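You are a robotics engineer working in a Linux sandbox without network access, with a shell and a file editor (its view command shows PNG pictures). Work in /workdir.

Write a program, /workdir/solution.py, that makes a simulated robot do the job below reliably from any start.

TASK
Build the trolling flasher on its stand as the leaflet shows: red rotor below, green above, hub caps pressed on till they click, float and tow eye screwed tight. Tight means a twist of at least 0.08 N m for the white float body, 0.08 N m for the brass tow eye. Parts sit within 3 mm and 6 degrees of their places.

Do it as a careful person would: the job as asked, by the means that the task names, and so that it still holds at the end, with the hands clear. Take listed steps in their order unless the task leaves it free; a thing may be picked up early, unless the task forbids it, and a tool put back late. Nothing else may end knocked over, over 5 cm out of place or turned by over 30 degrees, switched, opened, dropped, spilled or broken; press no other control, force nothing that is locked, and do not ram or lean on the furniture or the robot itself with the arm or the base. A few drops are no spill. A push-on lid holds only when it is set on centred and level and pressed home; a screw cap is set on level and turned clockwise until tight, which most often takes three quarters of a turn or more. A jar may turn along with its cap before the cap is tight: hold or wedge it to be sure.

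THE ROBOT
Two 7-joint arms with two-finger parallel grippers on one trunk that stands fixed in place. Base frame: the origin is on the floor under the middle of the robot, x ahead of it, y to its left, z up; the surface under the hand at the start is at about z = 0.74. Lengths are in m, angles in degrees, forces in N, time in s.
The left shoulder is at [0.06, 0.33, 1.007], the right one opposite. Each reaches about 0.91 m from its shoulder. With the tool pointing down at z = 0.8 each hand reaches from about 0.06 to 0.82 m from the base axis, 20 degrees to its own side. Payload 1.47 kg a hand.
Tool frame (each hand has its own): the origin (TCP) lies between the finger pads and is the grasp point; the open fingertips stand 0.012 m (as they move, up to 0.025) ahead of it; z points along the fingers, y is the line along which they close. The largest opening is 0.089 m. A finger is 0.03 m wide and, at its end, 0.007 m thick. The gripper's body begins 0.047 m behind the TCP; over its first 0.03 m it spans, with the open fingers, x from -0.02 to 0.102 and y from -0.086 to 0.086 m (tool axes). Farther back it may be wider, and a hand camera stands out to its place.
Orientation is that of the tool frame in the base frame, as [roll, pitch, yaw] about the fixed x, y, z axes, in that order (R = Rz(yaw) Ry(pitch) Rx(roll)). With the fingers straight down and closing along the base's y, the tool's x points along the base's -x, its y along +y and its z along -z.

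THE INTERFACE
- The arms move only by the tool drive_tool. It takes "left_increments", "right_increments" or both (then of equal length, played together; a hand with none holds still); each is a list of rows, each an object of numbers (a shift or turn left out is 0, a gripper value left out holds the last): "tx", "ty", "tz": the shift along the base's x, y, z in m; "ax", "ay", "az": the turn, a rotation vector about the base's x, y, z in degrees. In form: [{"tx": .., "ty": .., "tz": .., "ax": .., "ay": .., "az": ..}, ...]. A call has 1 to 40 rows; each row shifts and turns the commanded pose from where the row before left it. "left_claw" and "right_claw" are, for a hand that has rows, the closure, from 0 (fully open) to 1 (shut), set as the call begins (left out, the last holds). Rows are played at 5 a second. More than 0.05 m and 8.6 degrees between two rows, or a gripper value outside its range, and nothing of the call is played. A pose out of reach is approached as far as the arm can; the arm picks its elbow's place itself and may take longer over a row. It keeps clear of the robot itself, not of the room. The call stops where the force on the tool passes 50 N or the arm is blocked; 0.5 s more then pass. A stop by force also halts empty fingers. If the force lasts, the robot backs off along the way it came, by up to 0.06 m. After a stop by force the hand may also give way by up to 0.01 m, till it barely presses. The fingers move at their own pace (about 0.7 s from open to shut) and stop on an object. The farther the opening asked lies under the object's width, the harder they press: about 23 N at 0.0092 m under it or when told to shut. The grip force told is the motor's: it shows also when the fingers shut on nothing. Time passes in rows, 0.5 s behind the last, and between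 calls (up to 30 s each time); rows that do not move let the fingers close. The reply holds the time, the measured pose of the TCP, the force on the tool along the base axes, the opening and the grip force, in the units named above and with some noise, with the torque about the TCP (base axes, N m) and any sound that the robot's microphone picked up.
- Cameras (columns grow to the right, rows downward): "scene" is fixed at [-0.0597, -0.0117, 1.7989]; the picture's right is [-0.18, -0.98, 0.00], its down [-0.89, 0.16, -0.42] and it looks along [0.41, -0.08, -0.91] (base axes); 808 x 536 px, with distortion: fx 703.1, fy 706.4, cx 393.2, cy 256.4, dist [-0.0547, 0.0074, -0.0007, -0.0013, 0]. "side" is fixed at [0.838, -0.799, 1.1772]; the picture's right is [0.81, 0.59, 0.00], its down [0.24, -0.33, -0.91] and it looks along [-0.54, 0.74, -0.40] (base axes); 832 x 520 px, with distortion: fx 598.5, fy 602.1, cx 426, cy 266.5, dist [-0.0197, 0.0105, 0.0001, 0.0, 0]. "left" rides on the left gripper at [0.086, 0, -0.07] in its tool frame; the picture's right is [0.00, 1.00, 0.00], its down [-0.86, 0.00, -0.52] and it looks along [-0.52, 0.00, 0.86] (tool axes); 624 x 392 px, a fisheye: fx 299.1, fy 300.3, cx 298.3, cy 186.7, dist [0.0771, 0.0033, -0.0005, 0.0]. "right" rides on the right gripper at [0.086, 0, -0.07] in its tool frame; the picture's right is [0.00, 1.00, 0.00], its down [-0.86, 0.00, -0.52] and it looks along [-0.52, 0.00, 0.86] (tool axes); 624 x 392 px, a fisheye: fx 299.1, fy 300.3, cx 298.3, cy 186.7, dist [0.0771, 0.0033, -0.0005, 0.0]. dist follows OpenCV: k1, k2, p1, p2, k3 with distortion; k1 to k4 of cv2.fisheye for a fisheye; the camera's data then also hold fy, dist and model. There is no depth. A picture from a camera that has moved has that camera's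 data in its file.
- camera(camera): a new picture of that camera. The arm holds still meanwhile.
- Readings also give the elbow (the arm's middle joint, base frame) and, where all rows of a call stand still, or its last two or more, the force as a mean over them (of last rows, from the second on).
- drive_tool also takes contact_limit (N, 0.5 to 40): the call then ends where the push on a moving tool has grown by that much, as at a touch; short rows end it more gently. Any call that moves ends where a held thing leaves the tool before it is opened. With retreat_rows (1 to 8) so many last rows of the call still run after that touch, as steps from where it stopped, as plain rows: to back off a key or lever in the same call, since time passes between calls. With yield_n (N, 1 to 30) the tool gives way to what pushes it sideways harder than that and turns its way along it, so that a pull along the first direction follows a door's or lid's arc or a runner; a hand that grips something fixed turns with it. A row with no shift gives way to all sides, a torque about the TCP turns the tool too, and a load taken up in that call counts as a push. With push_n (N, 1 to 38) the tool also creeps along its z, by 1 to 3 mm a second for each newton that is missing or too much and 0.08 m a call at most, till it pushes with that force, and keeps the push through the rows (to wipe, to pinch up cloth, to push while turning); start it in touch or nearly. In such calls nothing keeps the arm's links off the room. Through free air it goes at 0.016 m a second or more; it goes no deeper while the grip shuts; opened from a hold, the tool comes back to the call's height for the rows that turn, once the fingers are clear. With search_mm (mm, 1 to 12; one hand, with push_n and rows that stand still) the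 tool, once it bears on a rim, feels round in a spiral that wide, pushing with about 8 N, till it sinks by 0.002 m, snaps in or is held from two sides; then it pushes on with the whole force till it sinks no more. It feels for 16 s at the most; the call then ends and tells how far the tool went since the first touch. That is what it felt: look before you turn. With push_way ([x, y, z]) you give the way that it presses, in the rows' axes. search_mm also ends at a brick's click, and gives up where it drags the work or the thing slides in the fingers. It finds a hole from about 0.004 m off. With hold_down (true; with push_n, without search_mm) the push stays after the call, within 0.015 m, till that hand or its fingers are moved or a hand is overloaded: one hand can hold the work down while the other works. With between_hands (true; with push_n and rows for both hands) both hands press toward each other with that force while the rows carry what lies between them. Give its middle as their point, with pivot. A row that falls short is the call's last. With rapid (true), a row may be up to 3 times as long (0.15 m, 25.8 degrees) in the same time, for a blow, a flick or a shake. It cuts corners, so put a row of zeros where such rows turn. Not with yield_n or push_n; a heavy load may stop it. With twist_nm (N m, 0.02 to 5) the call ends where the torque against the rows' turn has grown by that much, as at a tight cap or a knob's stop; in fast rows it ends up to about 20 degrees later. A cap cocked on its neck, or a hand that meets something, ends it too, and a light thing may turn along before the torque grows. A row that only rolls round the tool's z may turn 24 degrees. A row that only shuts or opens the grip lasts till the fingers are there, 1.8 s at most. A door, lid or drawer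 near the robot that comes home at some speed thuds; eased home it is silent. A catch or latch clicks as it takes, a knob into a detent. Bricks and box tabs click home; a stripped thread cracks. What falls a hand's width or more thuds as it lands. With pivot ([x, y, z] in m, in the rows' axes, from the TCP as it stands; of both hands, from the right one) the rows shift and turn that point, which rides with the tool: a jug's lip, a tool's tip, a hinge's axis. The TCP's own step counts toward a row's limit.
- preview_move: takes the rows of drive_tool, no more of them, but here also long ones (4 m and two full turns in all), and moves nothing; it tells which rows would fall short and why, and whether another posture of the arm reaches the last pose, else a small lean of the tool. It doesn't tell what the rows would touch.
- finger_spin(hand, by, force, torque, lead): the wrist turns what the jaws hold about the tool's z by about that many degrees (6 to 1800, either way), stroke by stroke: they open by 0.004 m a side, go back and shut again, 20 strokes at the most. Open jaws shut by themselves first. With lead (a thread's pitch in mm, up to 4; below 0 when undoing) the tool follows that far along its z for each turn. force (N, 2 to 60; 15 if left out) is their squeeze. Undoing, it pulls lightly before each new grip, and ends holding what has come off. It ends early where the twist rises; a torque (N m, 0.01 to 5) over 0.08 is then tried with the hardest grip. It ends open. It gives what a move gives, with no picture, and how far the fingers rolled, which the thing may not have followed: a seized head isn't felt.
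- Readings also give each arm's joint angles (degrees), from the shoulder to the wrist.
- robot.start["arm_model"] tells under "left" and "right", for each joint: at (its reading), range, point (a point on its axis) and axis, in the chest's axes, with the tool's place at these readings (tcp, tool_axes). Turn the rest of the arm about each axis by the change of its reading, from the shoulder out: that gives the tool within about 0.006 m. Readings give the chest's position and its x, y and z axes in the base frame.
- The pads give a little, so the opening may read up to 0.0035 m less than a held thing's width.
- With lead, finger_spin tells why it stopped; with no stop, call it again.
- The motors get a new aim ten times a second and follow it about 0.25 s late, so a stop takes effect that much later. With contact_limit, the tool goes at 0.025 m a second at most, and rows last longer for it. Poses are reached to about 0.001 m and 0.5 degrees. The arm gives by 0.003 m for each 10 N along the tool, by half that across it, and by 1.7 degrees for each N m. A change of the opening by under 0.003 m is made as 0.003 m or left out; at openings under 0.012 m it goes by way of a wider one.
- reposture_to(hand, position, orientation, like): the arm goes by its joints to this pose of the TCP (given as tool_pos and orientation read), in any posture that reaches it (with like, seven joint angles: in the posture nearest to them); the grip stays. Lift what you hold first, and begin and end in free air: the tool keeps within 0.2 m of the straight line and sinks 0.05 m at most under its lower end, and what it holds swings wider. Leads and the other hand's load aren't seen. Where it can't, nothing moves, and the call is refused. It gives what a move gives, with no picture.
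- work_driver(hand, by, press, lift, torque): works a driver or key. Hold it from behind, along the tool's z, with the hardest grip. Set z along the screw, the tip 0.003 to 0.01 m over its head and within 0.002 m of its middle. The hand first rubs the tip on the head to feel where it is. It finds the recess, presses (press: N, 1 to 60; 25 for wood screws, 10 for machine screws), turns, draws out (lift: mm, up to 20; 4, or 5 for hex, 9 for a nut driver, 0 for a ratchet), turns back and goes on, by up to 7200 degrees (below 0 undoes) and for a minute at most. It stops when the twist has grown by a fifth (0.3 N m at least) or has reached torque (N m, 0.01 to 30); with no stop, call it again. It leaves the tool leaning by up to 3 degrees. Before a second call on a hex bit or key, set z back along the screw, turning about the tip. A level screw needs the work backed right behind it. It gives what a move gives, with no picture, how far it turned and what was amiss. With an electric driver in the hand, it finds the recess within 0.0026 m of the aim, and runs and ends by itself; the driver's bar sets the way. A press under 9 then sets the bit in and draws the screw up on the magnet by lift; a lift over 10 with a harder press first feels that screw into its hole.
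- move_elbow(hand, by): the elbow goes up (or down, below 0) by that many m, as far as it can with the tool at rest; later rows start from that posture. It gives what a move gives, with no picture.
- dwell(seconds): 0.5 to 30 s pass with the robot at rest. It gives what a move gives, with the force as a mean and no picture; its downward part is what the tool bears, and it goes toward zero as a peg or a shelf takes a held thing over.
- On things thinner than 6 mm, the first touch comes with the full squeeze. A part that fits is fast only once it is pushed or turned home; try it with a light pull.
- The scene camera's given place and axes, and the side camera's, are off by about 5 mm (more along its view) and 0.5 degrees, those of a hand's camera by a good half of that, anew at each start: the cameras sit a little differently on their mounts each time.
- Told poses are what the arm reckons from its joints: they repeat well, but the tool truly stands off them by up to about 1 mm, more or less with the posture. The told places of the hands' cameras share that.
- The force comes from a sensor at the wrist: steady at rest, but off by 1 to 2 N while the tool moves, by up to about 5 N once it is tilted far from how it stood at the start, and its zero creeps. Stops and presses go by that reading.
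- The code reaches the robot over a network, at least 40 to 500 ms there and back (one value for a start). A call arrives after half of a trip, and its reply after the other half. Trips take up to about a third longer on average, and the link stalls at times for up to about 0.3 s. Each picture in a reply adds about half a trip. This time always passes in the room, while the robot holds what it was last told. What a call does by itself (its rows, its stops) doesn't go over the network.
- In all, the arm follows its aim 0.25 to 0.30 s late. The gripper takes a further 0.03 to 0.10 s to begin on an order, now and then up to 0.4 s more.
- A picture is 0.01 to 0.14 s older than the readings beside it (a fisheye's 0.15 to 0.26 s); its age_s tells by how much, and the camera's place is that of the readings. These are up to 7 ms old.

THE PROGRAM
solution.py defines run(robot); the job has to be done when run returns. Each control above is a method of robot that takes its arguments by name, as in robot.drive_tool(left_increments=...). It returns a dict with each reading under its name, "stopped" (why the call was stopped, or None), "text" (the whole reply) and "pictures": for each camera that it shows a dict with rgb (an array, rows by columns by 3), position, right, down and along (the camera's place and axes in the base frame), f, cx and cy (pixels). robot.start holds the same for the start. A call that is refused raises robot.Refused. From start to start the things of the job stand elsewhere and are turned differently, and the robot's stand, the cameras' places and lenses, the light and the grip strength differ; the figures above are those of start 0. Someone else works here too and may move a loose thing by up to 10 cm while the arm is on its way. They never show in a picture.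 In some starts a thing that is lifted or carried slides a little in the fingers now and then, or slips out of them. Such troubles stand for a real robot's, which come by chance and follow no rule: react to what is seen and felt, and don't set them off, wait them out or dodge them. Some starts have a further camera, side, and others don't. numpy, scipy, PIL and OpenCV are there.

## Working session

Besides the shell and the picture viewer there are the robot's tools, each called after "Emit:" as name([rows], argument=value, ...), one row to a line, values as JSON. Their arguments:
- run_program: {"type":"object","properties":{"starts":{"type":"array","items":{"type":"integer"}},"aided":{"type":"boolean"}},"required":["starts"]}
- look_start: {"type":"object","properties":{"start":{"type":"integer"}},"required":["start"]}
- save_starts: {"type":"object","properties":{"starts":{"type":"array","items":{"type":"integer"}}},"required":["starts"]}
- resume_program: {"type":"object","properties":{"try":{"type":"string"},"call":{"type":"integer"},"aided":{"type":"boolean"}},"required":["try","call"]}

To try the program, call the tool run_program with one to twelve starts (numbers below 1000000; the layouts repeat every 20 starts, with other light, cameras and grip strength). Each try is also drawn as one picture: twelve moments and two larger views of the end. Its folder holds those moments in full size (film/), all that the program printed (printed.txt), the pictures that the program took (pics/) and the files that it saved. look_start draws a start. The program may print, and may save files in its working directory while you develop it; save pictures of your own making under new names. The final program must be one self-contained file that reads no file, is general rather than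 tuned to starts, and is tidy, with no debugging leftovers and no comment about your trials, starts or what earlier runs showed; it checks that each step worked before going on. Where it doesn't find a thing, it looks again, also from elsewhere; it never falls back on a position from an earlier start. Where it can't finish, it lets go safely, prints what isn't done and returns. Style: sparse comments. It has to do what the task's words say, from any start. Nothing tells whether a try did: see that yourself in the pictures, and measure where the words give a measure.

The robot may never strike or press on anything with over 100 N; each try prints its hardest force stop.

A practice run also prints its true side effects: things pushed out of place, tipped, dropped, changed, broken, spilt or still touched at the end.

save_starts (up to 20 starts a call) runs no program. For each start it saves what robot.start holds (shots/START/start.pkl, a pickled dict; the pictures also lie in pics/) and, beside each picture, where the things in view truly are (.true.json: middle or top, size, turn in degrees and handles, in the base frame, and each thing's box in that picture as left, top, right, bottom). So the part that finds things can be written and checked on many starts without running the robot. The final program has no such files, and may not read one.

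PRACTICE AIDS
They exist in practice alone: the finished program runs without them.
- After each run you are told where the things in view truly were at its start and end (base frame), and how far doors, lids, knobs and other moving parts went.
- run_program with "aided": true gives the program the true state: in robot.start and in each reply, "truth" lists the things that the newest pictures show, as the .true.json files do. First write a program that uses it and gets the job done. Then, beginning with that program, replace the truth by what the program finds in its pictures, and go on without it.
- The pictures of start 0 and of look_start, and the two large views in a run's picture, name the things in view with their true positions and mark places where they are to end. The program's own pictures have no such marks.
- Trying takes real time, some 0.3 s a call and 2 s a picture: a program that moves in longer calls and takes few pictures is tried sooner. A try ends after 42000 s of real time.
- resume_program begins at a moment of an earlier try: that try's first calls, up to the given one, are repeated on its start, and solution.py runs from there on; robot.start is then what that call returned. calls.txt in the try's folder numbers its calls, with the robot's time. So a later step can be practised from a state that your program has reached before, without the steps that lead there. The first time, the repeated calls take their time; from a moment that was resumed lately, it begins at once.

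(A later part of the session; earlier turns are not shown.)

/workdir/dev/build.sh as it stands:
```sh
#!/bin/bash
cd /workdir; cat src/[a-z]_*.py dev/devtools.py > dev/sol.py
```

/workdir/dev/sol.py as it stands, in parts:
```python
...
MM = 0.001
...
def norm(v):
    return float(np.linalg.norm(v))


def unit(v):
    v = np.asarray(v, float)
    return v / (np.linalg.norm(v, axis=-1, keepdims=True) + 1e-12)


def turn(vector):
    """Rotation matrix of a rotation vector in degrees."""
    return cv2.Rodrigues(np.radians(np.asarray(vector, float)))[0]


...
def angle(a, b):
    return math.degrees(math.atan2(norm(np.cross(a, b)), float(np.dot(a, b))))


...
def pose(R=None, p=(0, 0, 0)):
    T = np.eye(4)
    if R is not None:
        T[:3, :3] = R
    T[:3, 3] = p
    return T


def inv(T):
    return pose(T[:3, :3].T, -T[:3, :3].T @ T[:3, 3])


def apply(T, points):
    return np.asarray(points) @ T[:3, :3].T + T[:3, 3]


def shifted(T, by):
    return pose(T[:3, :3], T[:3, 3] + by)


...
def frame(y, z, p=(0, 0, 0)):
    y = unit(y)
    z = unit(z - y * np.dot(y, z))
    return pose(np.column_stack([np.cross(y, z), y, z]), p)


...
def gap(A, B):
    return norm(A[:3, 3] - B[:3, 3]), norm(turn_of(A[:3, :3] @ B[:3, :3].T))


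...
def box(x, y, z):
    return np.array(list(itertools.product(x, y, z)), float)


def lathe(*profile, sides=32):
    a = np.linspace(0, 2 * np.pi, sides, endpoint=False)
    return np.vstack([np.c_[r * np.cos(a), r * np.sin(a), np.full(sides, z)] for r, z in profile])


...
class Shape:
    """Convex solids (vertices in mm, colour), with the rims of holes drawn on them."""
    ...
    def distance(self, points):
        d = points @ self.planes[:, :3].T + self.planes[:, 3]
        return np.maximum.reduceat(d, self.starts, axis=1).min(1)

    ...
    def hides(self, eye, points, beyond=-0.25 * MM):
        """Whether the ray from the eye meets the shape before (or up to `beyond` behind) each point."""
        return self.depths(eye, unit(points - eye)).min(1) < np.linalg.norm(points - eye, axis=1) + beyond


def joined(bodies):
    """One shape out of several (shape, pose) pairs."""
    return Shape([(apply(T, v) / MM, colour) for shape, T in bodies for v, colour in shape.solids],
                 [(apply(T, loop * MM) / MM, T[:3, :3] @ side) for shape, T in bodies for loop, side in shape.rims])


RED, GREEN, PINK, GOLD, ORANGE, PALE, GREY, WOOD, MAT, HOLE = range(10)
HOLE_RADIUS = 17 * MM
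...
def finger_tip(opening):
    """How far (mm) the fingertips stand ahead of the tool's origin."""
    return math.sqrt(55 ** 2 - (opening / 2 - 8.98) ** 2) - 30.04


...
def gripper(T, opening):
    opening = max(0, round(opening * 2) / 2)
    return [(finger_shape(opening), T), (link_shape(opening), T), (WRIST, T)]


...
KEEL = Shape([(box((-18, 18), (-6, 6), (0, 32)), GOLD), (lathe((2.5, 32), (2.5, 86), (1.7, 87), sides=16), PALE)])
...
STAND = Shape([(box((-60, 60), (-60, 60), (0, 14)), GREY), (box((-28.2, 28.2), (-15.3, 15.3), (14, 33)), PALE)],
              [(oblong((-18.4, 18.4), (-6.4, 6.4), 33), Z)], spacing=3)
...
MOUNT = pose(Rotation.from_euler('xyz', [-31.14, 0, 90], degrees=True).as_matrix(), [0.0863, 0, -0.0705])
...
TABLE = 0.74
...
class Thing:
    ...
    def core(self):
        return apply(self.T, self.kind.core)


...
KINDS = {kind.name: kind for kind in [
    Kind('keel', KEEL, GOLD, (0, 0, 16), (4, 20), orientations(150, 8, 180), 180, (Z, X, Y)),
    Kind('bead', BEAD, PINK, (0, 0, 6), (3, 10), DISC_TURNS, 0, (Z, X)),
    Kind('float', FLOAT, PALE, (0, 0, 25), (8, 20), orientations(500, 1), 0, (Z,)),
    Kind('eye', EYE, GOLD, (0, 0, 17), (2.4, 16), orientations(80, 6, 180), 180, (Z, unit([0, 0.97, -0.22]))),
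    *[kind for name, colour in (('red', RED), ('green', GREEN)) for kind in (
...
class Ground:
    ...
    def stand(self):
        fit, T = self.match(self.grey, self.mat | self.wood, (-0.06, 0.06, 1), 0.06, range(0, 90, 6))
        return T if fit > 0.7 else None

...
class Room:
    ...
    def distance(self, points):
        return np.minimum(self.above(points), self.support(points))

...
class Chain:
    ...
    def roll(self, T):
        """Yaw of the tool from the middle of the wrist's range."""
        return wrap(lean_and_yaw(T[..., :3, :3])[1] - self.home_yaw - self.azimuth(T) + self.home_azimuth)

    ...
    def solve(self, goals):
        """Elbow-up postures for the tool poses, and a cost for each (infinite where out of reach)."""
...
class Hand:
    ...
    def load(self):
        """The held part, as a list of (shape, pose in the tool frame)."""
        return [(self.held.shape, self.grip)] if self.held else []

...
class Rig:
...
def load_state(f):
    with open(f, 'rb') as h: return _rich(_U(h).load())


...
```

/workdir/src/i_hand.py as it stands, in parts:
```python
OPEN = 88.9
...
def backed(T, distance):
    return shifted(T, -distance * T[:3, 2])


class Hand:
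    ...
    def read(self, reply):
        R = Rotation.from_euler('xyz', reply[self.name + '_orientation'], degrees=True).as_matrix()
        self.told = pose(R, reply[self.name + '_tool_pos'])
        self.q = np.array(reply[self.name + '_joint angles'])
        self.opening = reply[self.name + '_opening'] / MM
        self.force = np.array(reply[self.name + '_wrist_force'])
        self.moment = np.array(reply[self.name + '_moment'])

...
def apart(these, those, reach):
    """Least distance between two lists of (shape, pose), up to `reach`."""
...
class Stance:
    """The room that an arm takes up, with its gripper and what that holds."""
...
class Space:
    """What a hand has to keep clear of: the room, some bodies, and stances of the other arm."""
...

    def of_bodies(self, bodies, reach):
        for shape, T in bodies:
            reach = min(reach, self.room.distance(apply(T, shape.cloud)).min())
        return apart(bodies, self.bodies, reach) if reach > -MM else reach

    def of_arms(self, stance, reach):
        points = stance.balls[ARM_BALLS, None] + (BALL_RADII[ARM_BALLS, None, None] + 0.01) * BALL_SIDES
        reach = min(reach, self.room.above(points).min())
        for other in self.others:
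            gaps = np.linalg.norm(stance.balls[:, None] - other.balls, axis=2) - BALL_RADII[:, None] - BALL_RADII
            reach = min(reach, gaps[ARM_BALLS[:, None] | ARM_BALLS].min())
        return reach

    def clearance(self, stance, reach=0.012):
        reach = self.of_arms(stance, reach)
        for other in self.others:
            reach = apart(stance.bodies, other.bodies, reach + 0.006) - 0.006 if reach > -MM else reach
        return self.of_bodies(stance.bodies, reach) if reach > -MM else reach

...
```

```bash
cd /workdir
cat > src/j_plan.py <<'E'

# ------------------------------------------------------------------ grasps

# Room (mm a side) between pads and part before a grip, and on letting go.
GAPE, LEEWAY = 3.5, 2.5
STANDOFF = 0.05


def face(x=(0, 0), y=(0, 0), z=(0, 0)):
    return box(*[np.linspace(a, b, int((b - a) / 1.2) + 1) for a, b in (x, y, z)])


def pinches(kind):
    """Ways to squeeze a part: closing direction, width, points between the pads, step between grasps, and a cost.

    The part can be set on from those that cost less than 0.5.
    """
    if kind.sort == 'keel':
        return [(Y, 12, face(x=(-18, 18), z=(0, 32)), 4, 0), (X, 36, face(y=(-6, 6), z=(0, 32)), 4, 0.3),
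                (X, 5, face(z=(34, 86)), 5, 1), (Y, 5, face(z=(34, 86)), 5, 1)]
    if kind.sort == 'bead':
        return [(Y, 14.8, face(z=(1.5, 10.5)), 2, 0), (Z, 12, lathe((5, 6), sides=12), 3, 0.7)]
    if kind.sort == 'hub':
        return [(turn(Z * a) @ Y, *pinch) for a in range(0, 90, 15)
                for pinch in ((15, face(z=(11.5, 24)), 3, 0), (56, face(z=(0, 11.5)), 3, 0.3))]
    if kind.sort == 'cap':
        return [(Y, 17.4, face(z=(1.5, 10.3)), 1.5, 0), (Y, 47, face(z=(-2, 3.5)), 3, 1)]
    if kind.sort == 'float':
        return [(Y, 5, face(z=(46, 110)), 6, 0), (Y, 30, face(z=(15, 35)), 4, 0.5), (Y, 16, face(z=(0, 7.4)), 3, 0.7)]
    if kind.sort == 'eye':
        return [(Y, 4, face(x=(-10, 10), z=(13, 28)), 3, 0),
                *[(turn(Z * a) @ X, 14, face(z=(0, 7.5)), 2, 0.5) for a in (0, 45, 90, 135)]]
    pitch = turn(X * (30 if kind.colour == RED else -30))
    return [(Y, 12, face(x=(-7.5, 11), z=(0, 11)), 2, 0),
            (pitch @ Z, 1, face(x=(22, 62), y=(-12, 12))[::3] @ pitch.T + [0, 0, 5.5], 6, 0.7),
            (Y, 8, face(x=(-4, 4), z=(-9, 0)), 3, 0.5), (X, 8, face(y=(-4, 4), z=(-9, 0)), 3, 0.5)]


def pad_places(faces, cloud, width, step):
    """Where the pads' ends may lie (x and z of the tool's axes, in which the points are given), with a cost for each."""
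    reach = int((np.ptp(faces[:, 0]) / 2 + 13) / step)
    x = (faces[:, 0].min() + faces[:, 0].max()) / 2 + step * np.arange(-reach, reach + 1)
    z = np.arange(faces[:, 2].min() + 3.5, faces[:, 2].max() + 3.7 + step, min(step, 4))
    x, z = (a.reshape(-1, 1) for a in np.meshgrid(x, z))
    weight = np.clip(np.minimum(14.7 - np.abs(faces[:, 0] - x), 19.4 - np.abs(faces[:, 2] - z + 20.6)) / 2.5, 0, 1)
    share = weight / (weight.sum(1, keepdims=True) + 1e-9)
    middle = share @ faces
    spread = np.sqrt(np.maximum(share @ (faces ** 2).sum(1) - (middle ** 2).sum(1), 0)) * weight.max(1)
    out, aside, ahead = np.abs(cloud[:, 1] - faces[0, 1]) - width / 2, np.abs(cloud[:, 0] - x), cloud[:, 2] - z
    finger = np.maximum(np.maximum(aside - 15, ahead), out - GAPE - np.where(ahead < -9, 14, 7.2))
    palm = np.maximum(aside - 32, ahead + finger_tip(width) + 47) - 3
    spare = np.minimum(np.where(out > 0.4, finger, 9), palm).min(1)
    cost = 3 / (spread + 0.01) + 0.015 * np.abs(middle[:, 0] - x[:, 0]) + 0.35 * np.maximum(0, 3 - spare)
    return np.c_[x, z, cost][(spread > 1.3) & (spare > 1)]


class Grasps:
    """Poses of the tool in a part's frame. Those of one family differ only by a shift."""

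    def __init__(self, rows):
        self.T, self.width, self.cost, self.sets, family = (np.array(column) for column in zip(*rows))
        _, self.first, self.family = np.unique(family, return_index=True, return_inverse=True)

    def fingers(self, gape):
        """Points on the fingers' ends, in the part's frame."""
        x, side, out, z = np.array([*itertools.product((-14, 0, 14), (-1, 1), (0, 7.2 + gape), (0,)),
                                    *itertools.product((-15, 15), (-1, 1), (5,), (-9, -20))]).T
        tips = np.array([finger_tip(w) for w in self.width])[:, None]
        local = np.stack(np.broadcast_arrays(x, side * (self.width[:, None] / 2 + out), tips + z), -1) * MM
        return local @ self.T[:, :3, :3].transpose(0, 2, 1) + self.T[:, None, :3, 3]


@functools.cache
def grasps_of(kind):
    cloud = np.vstack([kind.shape.cloud, kind.shape.edge[kind.shape.sharp]]) / MM
    rows, families = [], itertools.count(0, 2)
    for closing, width, faces, step, extra in pinches(kind):
        for a in range(0, 360, 10 if kind.sort == 'vane' and not extra else 15):
            R = turn(closing * a) @ frame(closing, -Z if abs(closing[2]) < 0.8 else X)[:3, :3]
            family, y = next(families), faces[0] @ R[:, 1]
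            for x, z, cost in pad_places(faces @ R, cloud @ R, width, step):
                T = pose(R, R @ [x, y, z - finger_tip(width)] * MM)
                straight = a == 0 and abs(x) < 0.1
                sets = extra < 0.5 and (straight or kind.sort not in ('cap', 'float', 'eye'))
                rows += [(T @ pose(turn(Z * 180 * k)), width, cost + extra, sets, family + k) for k in (0, 1)]
    return Grasps(rows)


def twins(kind, T):
    """The poses in which a part looks just as it does in this one."""
    poses = [T @ pose(turn(Z * a)) for a in range(0, 360, kind.spin or 15)]
    if kind.sort == 'bead':
        poses += [S @ pose(turn(X * 180), Z * 12 * MM) for S in poses]
    return np.array(poses)


def cheapest(bounds, exact, tries=400):
    """The best of exact(i), a tuple that begins with a cost no less than bounds[i], or None."""
    best = None
    for i in np.argsort(bounds, kind='stable')[:tries]:
        if bounds[i] >= (best[0] - 0.15 if best else np.inf):
            break
        found = exact(i)
        if found and (not best or found[0] < best[0]):
            best = found
    return best


def crowding(clear):
    return np.where(clear > 0.7 * MM, 0.35 * np.maximum(0, 3.5 - clear / MM), np.inf)


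class Holds:
    """How well a hand can take a part at one of some places, or set it on there, with each grasp."""

    def __init__(self, hand, grasps, places, space, setting, allowed=True):
        self.hand, self.grasps, self.places, self.space, self.setting = hand, grasps, places, space, setting
        self.gape = LEEWAY if setting else GAPE
        tools = places[:, None] @ grasps.T[grasps.first]
        lean = np.degrees(np.arccos(np.clip(-tools[..., 2, 2], -1, 1)))
        tried = (lean < 78) & allowed & (np.bincount(grasps.family, grasps.sets) >= setting)
        self.q, cost = np.zeros((*lean.shape, 7)), np.full(lean.shape, np.inf)
        if tried.any():
            self.q[tried], cost[tried] = hand.chain.solve(tools[tried])
        self.loose = np.where(grasps.sets >= setting, (cost + (lean / 50) ** 2)[:, grasps.family], np.inf)
        self.bounds, fingers = self.loose.copy(), grasps.fingers(self.gape)
        for bounds, T in zip(self.bounds, places):
            ok = np.isfinite(bounds)
            if ok.any():
                bounds[ok] += crowding(space.of_points(apply(T, fingers[ok])).min(1))
        self.bound, self.known = self.bounds.min(0), {}

    def check(self, place, g):
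        T, q = self.places[place] @ self.grasps.T[g], self.q[place, self.grasps.family[g]]
        opening = self.grasps.width[g] + 2 * self.gape
        near = self.space.of_bodies(gripper(T, opening)[:1], 0.004)
        way = Z if self.setting else -T[:3, 2]
        for far in (0, 0.012, 0.028, STANDOFF):
            if near > 0.7 * MM:
                stance = Stance(self.hand.chain, shifted(T, way * far), q, opening)
                near = min(near, self.space.of_bodies(stance.bodies[1:], 0.008) - 0.003,
                           self.space.of_arms(stance, 0.004), self.space.of_bodies(stance.bodies[:1], 0.004))
        if near > 0.7 * MM:
            return max(self.bounds[place, g], self.loose[place, g] + crowding(near)), self.places[place]

    def exact(self, g):
        """Cost and place for one grasp, or None."""
        if g not in self.known:
            self.known[g] = cheapest(self.bounds[:, g], lambda place: self.check(place, g))
        return self.known[g]


def taking_over(G, width, ends):
    """Cost and grasp for a hand that takes a part over from the grasp G and then sets it on."""
    grasps, giver = ends.grasps, gripper(G, width + 2 * LEEWAY)
    spread = np.degrees(np.arccos(np.clip(grasps.T[:, :3, 2] @ G[:3, 2], -1, 1)))
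    loose = np.where((spread > 55) & (spread < 145), grasps.cost + ((spread - 90) / 45) ** 2, np.inf)
    bounds = loose + ends.bound
    ok = np.flatnonzero(np.isfinite(bounds))
    if len(ok):
        points = apply(inv(G), ends.fingers[ok].reshape(-1, 3))
        bounds[ok] += crowding(giver[0][0].distance(points).reshape(len(ok), -1).min(1) - MM)

    def exact(g):
        near, opening = 0.005, grasps.width[g] + 2 * GAPE
        for a, b in ((0, 0), (0.012, 0), (0, 0.012), (0.03, 0), (0, 0.03)):
            if near > 1.7 * MM:
                these, those = gripper(backed(G, a), width + 2 * LEEWAY), gripper(backed(grasps.T[g], b), opening)
                near = min(apart(these[:1], those[:1], near), apart(these[1:], those, 0.009) - 0.004,
                           apart(these[:1], those[1:], 0.009) - 0.004)
        end = near > 1.7 * MM and ends.exact(g)
        return end and (max(bounds[g], loose[g] + end[0] + crowding(near - MM)), g)

    return cheapest(bounds, exact, 25)


def plan_pick(starts, ends):
    """Cost, hand, grasp, the part's pose for it, and whether the other hand has to take over; or None."""
    plans = []
    for hand, start in starts.items():
        def direct(g):
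            first = start.exact(g)
            last = first and ends[hand].exact(g)
            return last and (start.grasps.cost[g] + first[0] + last[0], hand, g, first[1], False)

        plans.append(cheapest(start.grasps.cost + start.bound + ends[hand].bound, direct))
    for hand, start in starts.items():
        def handed(g):
            first = start.exact(g)
            last = first and taking_over(start.grasps.T[g], start.grasps.width[g], ends[hand.other])
            return last and (start.grasps.cost[g] + first[0] + last[0] + 2, hand, g, first[1], True)

        bounds = start.grasps.cost + start.bound + (start.grasps.cost + ends[hand.other].bound).min() + 2.6
        limit = min([plan[0] for plan in plans if plan], default=np.inf)
        plans.append(cheapest(np.where(bounds < limit, bounds, np.inf), handed))
    return min((plan for plan in plans if plan), key=lambda plan: plan[0], default=None)


def plan_meeting(giver, G, width, space):
    """Where in the air the other hand can take the giver's part with the grasp G: the part's pose, or None."""
    taker, own = giver.other, inv(giver.grip)
    local = frame(own[:3, 2] - G[:3, 2], own[:3, 2] + G[:3, 2], (own[:3, 3] + G[:3, 3]) / 2)
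    across, centre = (-Y if giver.name == 'left' else Y), space.room.stand[:3, 3]
    places, bounds = [], []
    for x, y, z, yaw, pitch in itertools.product((-0.1, 0), (-0.24, -0.16, 0.16, 0.24), (0.09, 0.14, 0.2, 0.27),
                                                 (-30, 0, 30), (-25, 0)):
        spot = np.array([np.mean([T[0, 3] for _, T in space.room.trays]) + 0.03 + x, centre[1] + y, TABLE + z])
        R = turn(Z * yaw) @ turn(Y * pitch)
        places.append(frame(R @ across, R @ -Z, spot) @ inv(local))
        bounds.append(5 * z + 2 * norm(spot - giver.T[:3, 3]))
    places = np.array(places)
    (qa, first), (qb, second) = giver.chain.solve(places @ own), taker.chain.solve(places @ G)

    def exact(i):
        held = giver.stance(places[i] @ own, qa[i])
        stances = [held, Stance(giver.chain, backed(places[i] @ own, STANDOFF), qa[i], giver.opening + 2 * LEEWAY),
                   Stance(taker.chain, places[i] @ G, qb[i], width + 2 * GAPE),
                   Stance(taker.chain, backed(places[i] @ G, STANDOFF), qb[i], OPEN)]
        if (all(space.clearance(stance, 0.02) > 0.018 for stance in stances)
                and Space(space.room, [], [held]).of_arms(stances[2], 0.01) > 0.005):
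            return bounds[i], places[i]

    bounds = bounds + first + second
    found = cheapest(bounds, exact)
    return found and found[1]


def outlooks():
    """Tool poses whose camera looks at the origin, each with the camera's direction from there and a cost."""
    rows = []
    for yaw, rise, far, off in itertools.product(range(0, 360, 15), (22, 35, 50, 65), (0.16, 0.195, 0.24), (0, 12)):
        R = turn(Z * yaw) @ turn(Y * rise)
        camera = frame(R @ Z, R @ X, R @ X * -far) @ pose(turn(X * off))
        rows.append((camera @ inv(MOUNT), R @ -X, (far - 0.16) * 12))
    return [np.array(column) for column in zip(*rows)]


OUTLOOKS, OUTLOOK_SIDES, OUTLOOK_COSTS = outlooks()


def plan_look(hand, points, space, bodies, side=None, apart_by=80, rise=40):
    """A pose from which the hand's camera shows the points past the bodies, from `apart_by` degrees off a side."""
    centre = points.mean(0)
    poses = np.concatenate([OUTLOOKS, [shifted(hand.T, -centre)]])
    poses[:, :3, 3] += centre
    camera = hand.T @ MOUNT
    far, aim = norm(camera[:3, 3] - centre), angle(camera[:3, 2], centre - camera[:3, 3])
    sides = np.vstack([OUTLOOK_SIDES, unit(camera[:3, 3] - centre)])
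    bounds = np.r_[OUTLOOK_COSTS, (far - 0.16) * 12 - 0.4 if aim < 22 else np.inf]
    bounds += ((np.degrees(np.arcsin(sides[:, 2])) - rise) / 35) ** 2
    if side is not None:
        bounds += ((np.degrees(np.arccos(np.clip(sides @ unit(side), -1, 1))) - apart_by) / (0.45 * apart_by)) ** 2
    bounds += np.abs(hand.chain.roll(poses) - hand.chain.roll(hand.T)) / 300
    tried = np.argsort(bounds)[:300]
    q, cost = hand.chain.solve(poses[tried])

    def exact(i):
        T = poses[tried[i]]
        eye = apply(T, MOUNT[:3, 3])
        if space.clearance(hand.stance(T, q[i], OPEN), 0.014) > 0.012:
            hidden = np.any([shape.hides(apply(inv(S), eye), apply(inv(S), points), -4 * MM)
                             for shape, S in bodies + gripper(T, OPEN)[:1]], 0)
            return bounds[tried[i]] + cost[i] + 3 * hidden.mean(), T

    found = cheapest(bounds[tried] + cost, exact, 150)
    return found and found[1]

E
python - <<'E'
s=open('/workdir/src/i_hand.py').read()
s=s.replace('''    def of_bodies(self, bodies, reach):
''','''    def of_points(self, points, reach=0.004):
        flat = points.reshape(-1, 3)
        d, low, high = self.room.distance(flat), flat.min(0), flat.max(0)
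        for shape, T in self.bodies:
            middle = apply(T, shape.middle)
            if norm(middle - np.clip(middle, low, high)) < shape.radius + reach:
                local = apply(inv(T), flat)
                near = (np.abs(local - shape.middle) < shape.half + reach).all(1)
                d[near] = np.minimum(d[near], shape.distance(local[near]))
        return d.reshape(points.shape[:-1])

    def of_bodies(self, bodies, reach):
''')
open('/workdir/src/i_hand.py','w').write(s)
s=open('/workdir/src/j_plan.py').read()
s=s.replace("        self.bounds, fingers = self.loose.copy(), grasps.fingers(self.gape)\n","        self.bounds, self.fingers = self.loose.copy(), grasps.fingers(self.gape)\n").replace("apply(T, fingers[ok])","apply(T, self.fingers[ok])")
open('/workdir/src/j_plan.py','w').write(s)
E
dev/build.sh; export OMP_NUM_THREADS=1; python - <<'E'
import sys; sys.path.insert(0,'dev')
from util import *
for n,k in KINDS.items():
    t=time.process_time(); g=grasps_of(k)
    print(n,len(g.T),'fam',len(g.first),'sets',g.sets.sum(),'best',g.cost[g.sets].min().round(2),{w:int((g.width==w).sum()) for w in np.unique(g.width).tolist()},round(time.process_time()-t,2))
E
```

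```text
keel 15050 fam 176 sets 11570 best 0.23 {5: 3480, 12: 7698, 36: 3872} 0.26
bead 4816 fam 96 sets 2272 best 1.01 {12.0: 2544, 14.8: 2272} 0.07
float 3268 fam 104 sets 30 best 0.29 {5: 2048, 16: 60, 30: 1160} 0.07
eye 4600 fam 174 sets 12 best 0.41 {4: 2420, 14: 2180} 0.1
red hub 9566 fam 444 sets 9566 best 1.12 {15: 926, 56: 8640} 0.21
red cap 888 fam 74 sets 2 best 2.34 {17.4: 104, 47.0: 784} 0.02
red vane 9000 fam 172 sets 5444 best 0.56 {1: 3110, 8: 446, 12: 5444} 0.21
green hub 9566 fam 444 sets 9566 best 1.12 {15: 926, 56: 8640} 0.21
green cap 888 fam 74 sets 2 best 2.34 {17.4: 104, 47.0: 784} 0.03
green vane 9000 fam 172 sets 5444 best 0.56 {1: 3110, 8: 446, 12: 5444} 0.21
```

```bash
cd /workdir && cat > src/k_tower.py <<'E'

# --------------------------------------------------------------- the tower

# The leaflet's order, with the height (mm) of each part's seat above the table.
STEPS = [('keel', 14), ('bead', 46), ('red hub', 58), *[('red vane', 69.5)] * 4, ('red cap', 82), ('float', 92),
         ('bead', 136), ('green hub', 148), *[('green vane', 159.5)] * 4, ('green cap', 172), ('bead', 182), ('eye', 194)]
KEEL_ROD = Shape([(vertices / MM, colour) for vertices, colour in KEEL.solids[1:]])


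def bodies_of(things):
    return [(thing.shape, thing.T) for thing in things]


class Tower:
    """What has been built on the stand so far."""

    def __init__(self, room):
        self.room, self.parts = room, []

    @property
    def wanted(self):
        return KINDS[STEPS[len(self.parts)][0]]

    def last(self, *sorts):
        return next((part for part in reversed(self.parts) if part.kind.sort in sorts), None)

    def seats(self):
        """The poses in which the next part is at home."""
        if self.wanted.sort != 'vane':
            return twins(self.wanted, shifted(self.room.stand, Z * STEPS[len(self.parts)][1] * MM))[:24]
        holes = [T @ pose(None, [HOLE_RADIUS, 0, 0.0115]) for T in twins(self.last('hub').kind, self.last('hub').T)]
        return np.array([T for T in holes if all(gap(T, part.T)[0] > 0.005 for part in self.parts)])

    def entry(self):
        """How far above its seat the next part begins to go in."""
        if self.wanted.sort in ('keel', 'vane'):
            return 0.019 if self.wanted.sort == 'keel' else 0.01
        shaft = self.last('keel', 'float')
        return apply(shaft.T, shaft.shape.vertices)[:, 2].max() - self.seats()[0, 2, 3]

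    def head(self):
        """The topmost parts that turn as one."""
        base = self.last('float') or self.last('hub') or self.last('keel')
        return self.parts[self.parts.index(base):] if base else []

    def landmark(self, F):
        """The shape, in the frame F, by which the next seat is found, and the bodies that only stand in the way."""
        head = self.head()
        if not head:
            return joined([(STAND, inv(F) @ self.room.stand)]), self.room.trays
        bodies = bodies_of(head) + [(KEEL_ROD, self.parts[0].T)] * (head[0].kind.sort == 'hub')
        rest = [part for part in self.parts[1:] if part not in head]
        return joined([(shape, inv(F) @ T) for shape, T in bodies]), bodies_of(rest)

    def move(self, D, things):
        for thing in things:
            thing.T = D @ thing.T

E
cat > tmp/p1.py <<'E'
import sys; sys.path.insert(0,'dev')
from util import *
import sol
class FakeRobot:
    def __init__(s,n): s.start=pickle.load(open(f'shots/{n}/start.pkl','rb'))
cnt={'check':0}
_c=Holds.check
def chk(s,*a): cnt['check']+=1; return _c(s,*a)
Holds.check=chk
for s in map(int,sys.argv[1:]):
    room,loose=load_state(f'tmp/world{s}.pkl'); rig=Rig(FakeRobot(s)); tower=Tower(room); out=[]; t00=time.process_time()
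    for n in range(len(STEPS)):
        kind=tower.wanted; G=grasps_of(kind); t0=time.process_time(); cnt['check']=0
        ends={h:Holds(h,G,tower.seats(),Space(room,bodies_of(loose+tower.parts)),True) for h in rig.hands.values()}
        for thing in sorted([t for t in loose if t.kind is kind],key=lambda t:-t.merit):
            sp=Space(room,bodies_of([t for t in loose+tower.parts if t is not thing]))
            starts={h:Holds(h,G,twins(kind,thing.T),sp,False) for h in rig.hands.values()}
            t1=time.process_time()
            plan=plan_pick(starts,ends)
            if plan: break
            out.append(f'  NOPLAN {kind.name} {thing.core.round(3)} tilt {angle(thing.T[:3,2],Z):.0f}')
        if not plan: out.append('FAIL'); tower.parts.append(Thing(kind,tower.seats()[0])); continue
        c,h,g,P,ho=plan; loose.remove(thing); lean=lambda T:angle(T[:3,2],-Z)
        txt=f'{kind.name:10s} tilt {angle(thing.T[:3,2],Z):3.0f} {h.name[0]} c{c:.1f} w{G.width[g]:g} q{G.cost[g]:.1f} lean {lean(P@G.T[g]):.0f}'
        if ho:
            _,g2=taking_over(G.T[g],G.width[g],ends[h.other]); h.held,h.grip,h.opening=kind,inv(G.T[g]),G.width[g]; h.told=P@G.T[g]
            M=plan_meeting(h,G.T[g2],G.width[g2],Space(room,bodies_of(loose+tower.parts))); h.held=None
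            txt+=f' HO w{G.width[g2]:g} q{G.cost[g2]:.1f} sp {angle(G.T[g][:3,2],G.T[g2][:3,2]):.0f} at {None if M is None else M[:3,3].round(2)}'
            h,g=h.other,g2
        ec,seat=ends[h].exact(g)
        out.append(txt+f' set lean {lean(seat@G.T[g]):.0f} ec {ec:.1f} | {t1-t0:.1f}+{time.process_time()-t1:.1f}s {cnt["check"]}')
        tower.parts.append(Thing(kind,seat))
    print('start',s,f'{time.process_time()-t00:.0f}s'); print('\n'.join(out))
E
dev/build.sh; export OMP_NUM_THREADS=1; python tmp/p1.py 0 7
```

```text
start 0 19s
keel       tilt   0 l c0.4 w12 q0.4 lean 0 set lean 0 ec 0.0 | 0.4+0.1s 4
bead       tilt   0 l c2.2 w14.8 q1.9 lean 0 set lean 0 ec 0.2 | 0.9+0.1s 4
red hub    tilt  21 r c1.6 w15 q1.3 lean 21 set lean 0 ec 0.0 | 0.7+0.1s 4
red vane   tilt 174 l c6.6 w12 q1.7 lean 40 HO w12 q1.5 sp 100 at [0.42 0.18 0.83] set lean 40 ec 0.6 | 0.3+2.0s 447
red vane   tilt   0 r c1.8 w12 q1.0 lean 0 set lean 0 ec 0.9 | 0.3+0.0s 8
red vane   tilt   0 r c2.0 w12 q1.5 lean 20 set lean 20 ec 0.3 | 0.2+0.1s 55
red vane   tilt   1 r c2.1 w12 q1.5 lean 21 set lean 20 ec 0.4 | 0.2+0.1s 38
red cap    tilt   0 r c2.3 w17.4 q2.3 lean 0 set lean 0 ec 0.0 | 0.3+0.1s 4
float      tilt 108 l c3.4 w30 q1.0 lean 3 HO w5 q0.3 sp 105 at [ 0.44 -0.27  0.84] set lean 0 ec 0.0 | 0.5+0.2s 6
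bead       tilt   0 l c2.0 w14.8 q1.9 lean 0 set lean 0 ec 0.0 | 1.5+0.0s 6
green hub  tilt   0 l c1.8 w15 q1.7 lean 15 set lean 15 ec 0.1 | 0.6+0.0s 4
green vane tilt   1 l c1.8 w12 q1.0 lean 1 set lean 0 ec 0.9 | 0.4+0.0s 20
green vane tilt  20 r c2.6 w12 q1.4 lean 11 set lean 30 ec 0.4 | 0.3+0.0s 30
green vane tilt 174 r c7.3 w8 q1.7 lean 6 HO w12 q1.3 sp 130 at [ 0.32 -0.3   0.88] set lean 50 ec 1.5 | 0.2+0.3s 112
green vane tilt  73 r c6.1 w1 q1.1 lean 47 HO w12 q1.5 sp 118 at [ 0.35 -0.29  0.83] set lean 20 ec 0.3 | 0.2+0.1s 4
green cap  tilt   0 r c2.4 w17.4 q2.3 lean 0 set lean 0 ec 0.0 | 0.3+0.0s 4
bead       tilt  90 r c6.6 w12 q1.7 lean 15 HO w14.8 q1.9 sp 103 at [0.32 0.17 0.87] set lean 15 ec 0.3 | 2.2+3.6s 890
  NOPLAN eye [ 0.307 -0.269  0.763] tilt 72
FAIL
start 7 16s
keel       tilt  90 l c2.7 w12 q0.3 lean 0 HO w12 q0.4 sp 90 at [ 0.41 -0.16  0.81] set lean 0 ec 0.0 | 0.3+0.4s 67
bead       tilt   0 l c2.1 w14.8 q1.8 lean 0 set lean 0 ec 0.2 | 0.8+0.0s 8
red hub    tilt   0 r c1.4 w15 q1.3 lean 0 set lean 0 ec 0.0 | 0.8+0.0s 4
red vane   tilt   1 l c1.8 w12 q1.0 lean 1 set lean 0 ec 0.9 | 0.4+0.0s 22
red vane   tilt   1 r c1.8 w12 q1.0 lean 1 set lean 0 ec 0.9 | 0.3+0.0s 6
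  NOPLAN red vane [0.337 0.1   0.751] tilt 55
red vane   tilt  72 l c6.2 w1 q1.1 lean 48 HO w12 q1.5 sp 118 at [0.34 0.21 0.82] set lean 20 ec 0.3 | 0.3+0.1s 20
  NOPLAN red vane [0.337 0.1   0.751] tilt 55
FAIL
red cap    tilt   0 r c2.3 w17.4 q2.3 lean 0 set lean 0 ec 0.0 | 0.3+0.0s 4
float      tilt  90 r c3.4 w5 q0.4 lean 6 HO w5 q0.8 sp 90 at [ 0.42 -0.32  0.81] set lean 0 ec 0.0 | 0.6+0.1s 4
bead       tilt  90 l c6.4 w12 q2.0 lean 0 HO w14.8 q1.9 sp 101 at [0.32 0.15 0.82] set lean 15 ec 0.1 | 2.2+5.4s 1221
green hub  tilt   0 r c1.9 w56 q1.3 lean 15 set lean 15 ec 0.1 | 0.6+0.0s 4
green vane tilt   1 r c1.8 w12 q0.9 lean 1 set lean 0 ec 0.9 | 0.5+0.1s 25
green vane tilt   1 r c1.8 w12 q0.9 lean 1 set lean 0 ec 0.9 | 0.4+0.0s 6
green vane tilt   1 l c2.0 w12 q1.5 lean 20 set lean 20 ec 0.3 | 0.3+0.1s 47
green vane tilt  89 r c5.7 w1 q1.0 lean 34 HO w12 q1.5 sp 111 at [ 0.45 -0.25  0.83] set lean 20 ec 0.3 | 0.2+0.1s 12
green cap  tilt   0 l c2.5 w17.4 q2.3 lean 0 set lean 0 ec 0.0 | 0.3+0.0s 4
bead       tilt   0 l c2.2 w14.8 q1.8 lean 0 set lean 0 ec 0.3 | 1.6+0.0s 4
eye        tilt 103 l c5.2 w14 q2.8 lean 13 HO w4 q0.4 sp 90 at [ 0.32 -0.18  0.81] set lean 0 ec 0.0 | 0.1+0.1s 2
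```

```bash
cd /workdir && cat dev/e4.py tmp/g1.py; cat runs/005_start3/calls.txt | cut -c1-150 | head -30
```

```text
def run(robot):
    st = robot.start
    chest = pose(np.array(st['chest axes']).T, st['chest position'])
    ch = {h: Chain(st['arm_model'][h], chest) for h in HANDS}
    cur = {}
    def read(r):
        for h in HANDS: cur[h] = pose(Rotation.from_euler('xyz', r[h + '_orientation'], degrees=True).as_matrix(), r[h + '_tool_pos'])
        note(r['stopped'], r['left_joint angles'], r['right_joint angles'])
    read(st)
    def go(**goals):
        n = max(max(math.ceil(gap(T, cur[h])[0] / 0.07), math.ceil(gap(T, cur[h])[1] / 20)) for h, T in goals.items())
        kw = {}
        for h, T in goals.items():
            P = [cur[h]] + list(ch[h].sweep(cur[h], T, n))
            kw[h + '_increments'] = [dict(zip(('tx', 'ty', 'tz', 'ax', 'ay', 'az'), map(float, np.r_[B[:3, 3] - A[:3, 3], turn_of(B @ inv(A))]))) for A, B in zip(P, P[1:])] + [{}]
        read(robot.drive_tool(rapid=True, **kw))
    def tilt(p): return pointing_down(180, p) @ pose(turn(Y * 15))
    cap = [t['centre'] for t in st['truth'] if t['name'] == 'red hub cap']
    stand = [t['centre'] for t in st['truth'] if t['name'] == 'rigging stand']
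    for h, y in (('left', 0.36), ('right', -0.40)):
        T = tilt([0.42, y, 0.97]); q = ch[h].solve(T[None])[0][0]
        read(robot.reposture_to(hand=h, position=T[:3, 3].tolist(), orientation=Rotation.from_matrix(T[:3, :3]).as_euler('xyz', degrees=True).tolist(), like=q.tolist()))
        note(h, 'asked', q)
    r = robot.camera(camera='scene'); v = View(r['pictures']['scene'])
    xs, ys = np.meshgrid(np.arange(0.1, 0.9, 0.004), np.arange(-0.7, 0.8, 0.004), indexing='ij')
    im = sample(v.rgb, v.project(np.stack([xs, ys, np.full_like(xs, 0.752)], -1)))
    hsv = cv2.cvtColor(im, cv2.COLOR_RGB2HSV)
    wood = cv2.morphologyEx(cv2.morphologyEx(((hsv[..., 0] > 10) & (hsv[..., 0] < 22) & (hsv[..., 1] > 75) & (hsv[..., 1] < 175) & (hsv[..., 2] > 90)).astype(np.uint8), cv2.MORPH_CLOSE, np.ones((7, 7))), cv2.MORPH_OPEN, np.ones((25, 25)))
    wood = wood.astype(bool) & (xs < 0.7)
    mid = np.array([xs[wood].mean(), (ys[wood].max() + ys[wood].min()) / 2, 0])
    if not (0.35 < mid[0] < 0.58 and -0.15 < mid[1] < 0.18): note('odd', mid); mid = np.array([0.47, 0.05, 0])
    note('mid', mid, cap, stand)
    for dx, dy in ((0.03, 0.39), (-0.06, 0.39), (-0.06, 0.24), (0.03, 0.24), (0.03, 0.09), (-0.06, 0.09)):
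        go(left=tilt(mid + [dx, dy, 0.94]), right=tilt(mid + [dx, dy - 0.48, 0.94]))
        robot.camera(camera='left'); robot.camera(camera='right')
import sys; sys.path.insert(0,'dev')
from util import *
rows=[]
def wire(v,T,o,half=0.15,n=400):
    c=apply(T,[0.02,0,-0.09]); sh=body_shape(o); big=Shape([(s/MM,GREY) for s,_ in sh.solids],spacing=3)
    return crop(v,c,half,n,[(big,T),(finger_shape(o),T)])
row=[]
for s in range(20):
    st=pickle.load(open(f'shots/{s}/start.pkl','rb'))
    for cam in ('side','left','right'):
        if cam not in st['pictures']: continue
        v=View(st['pictures'][cam]); v.name=f'{s}{cam}'
        for h in HANDS:
            T=toolpose(st,h); c=apply(T,[[0.02,0,-0.09],[0.09,0,-0.07],[0,0,0]])
            if h!=cam and v.shows(c,25).all() and norm(c[0]-v.eye)<0.8 and len(row)<9: row.append(wire(v,T,89))
save('tmp/a.png',[row[:3],row[3:6],row[6:]])
print(len(row))
1 3.4 s reposture_to
2 6.7 s reposture_to
3 6.8 s camera
4 9.0 s drive_tool
5 9.2 s camera
6 9.4 s camera
7 10.8 s drive_tool
8 11.0 s camera
9 11.2 s camera
10 12.9 s drive_tool
11 13.0 s camera
12 13.3 s camera
13 14.8 s drive_tool
14 15.1 s camera
15 15.3 s camera
16 17.0 s drive_tool
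17 17.2 s camera
18 17.5 s camera
19 18.9 s drive_tool
20 19.1 s camera
21 19.3 s camera
```

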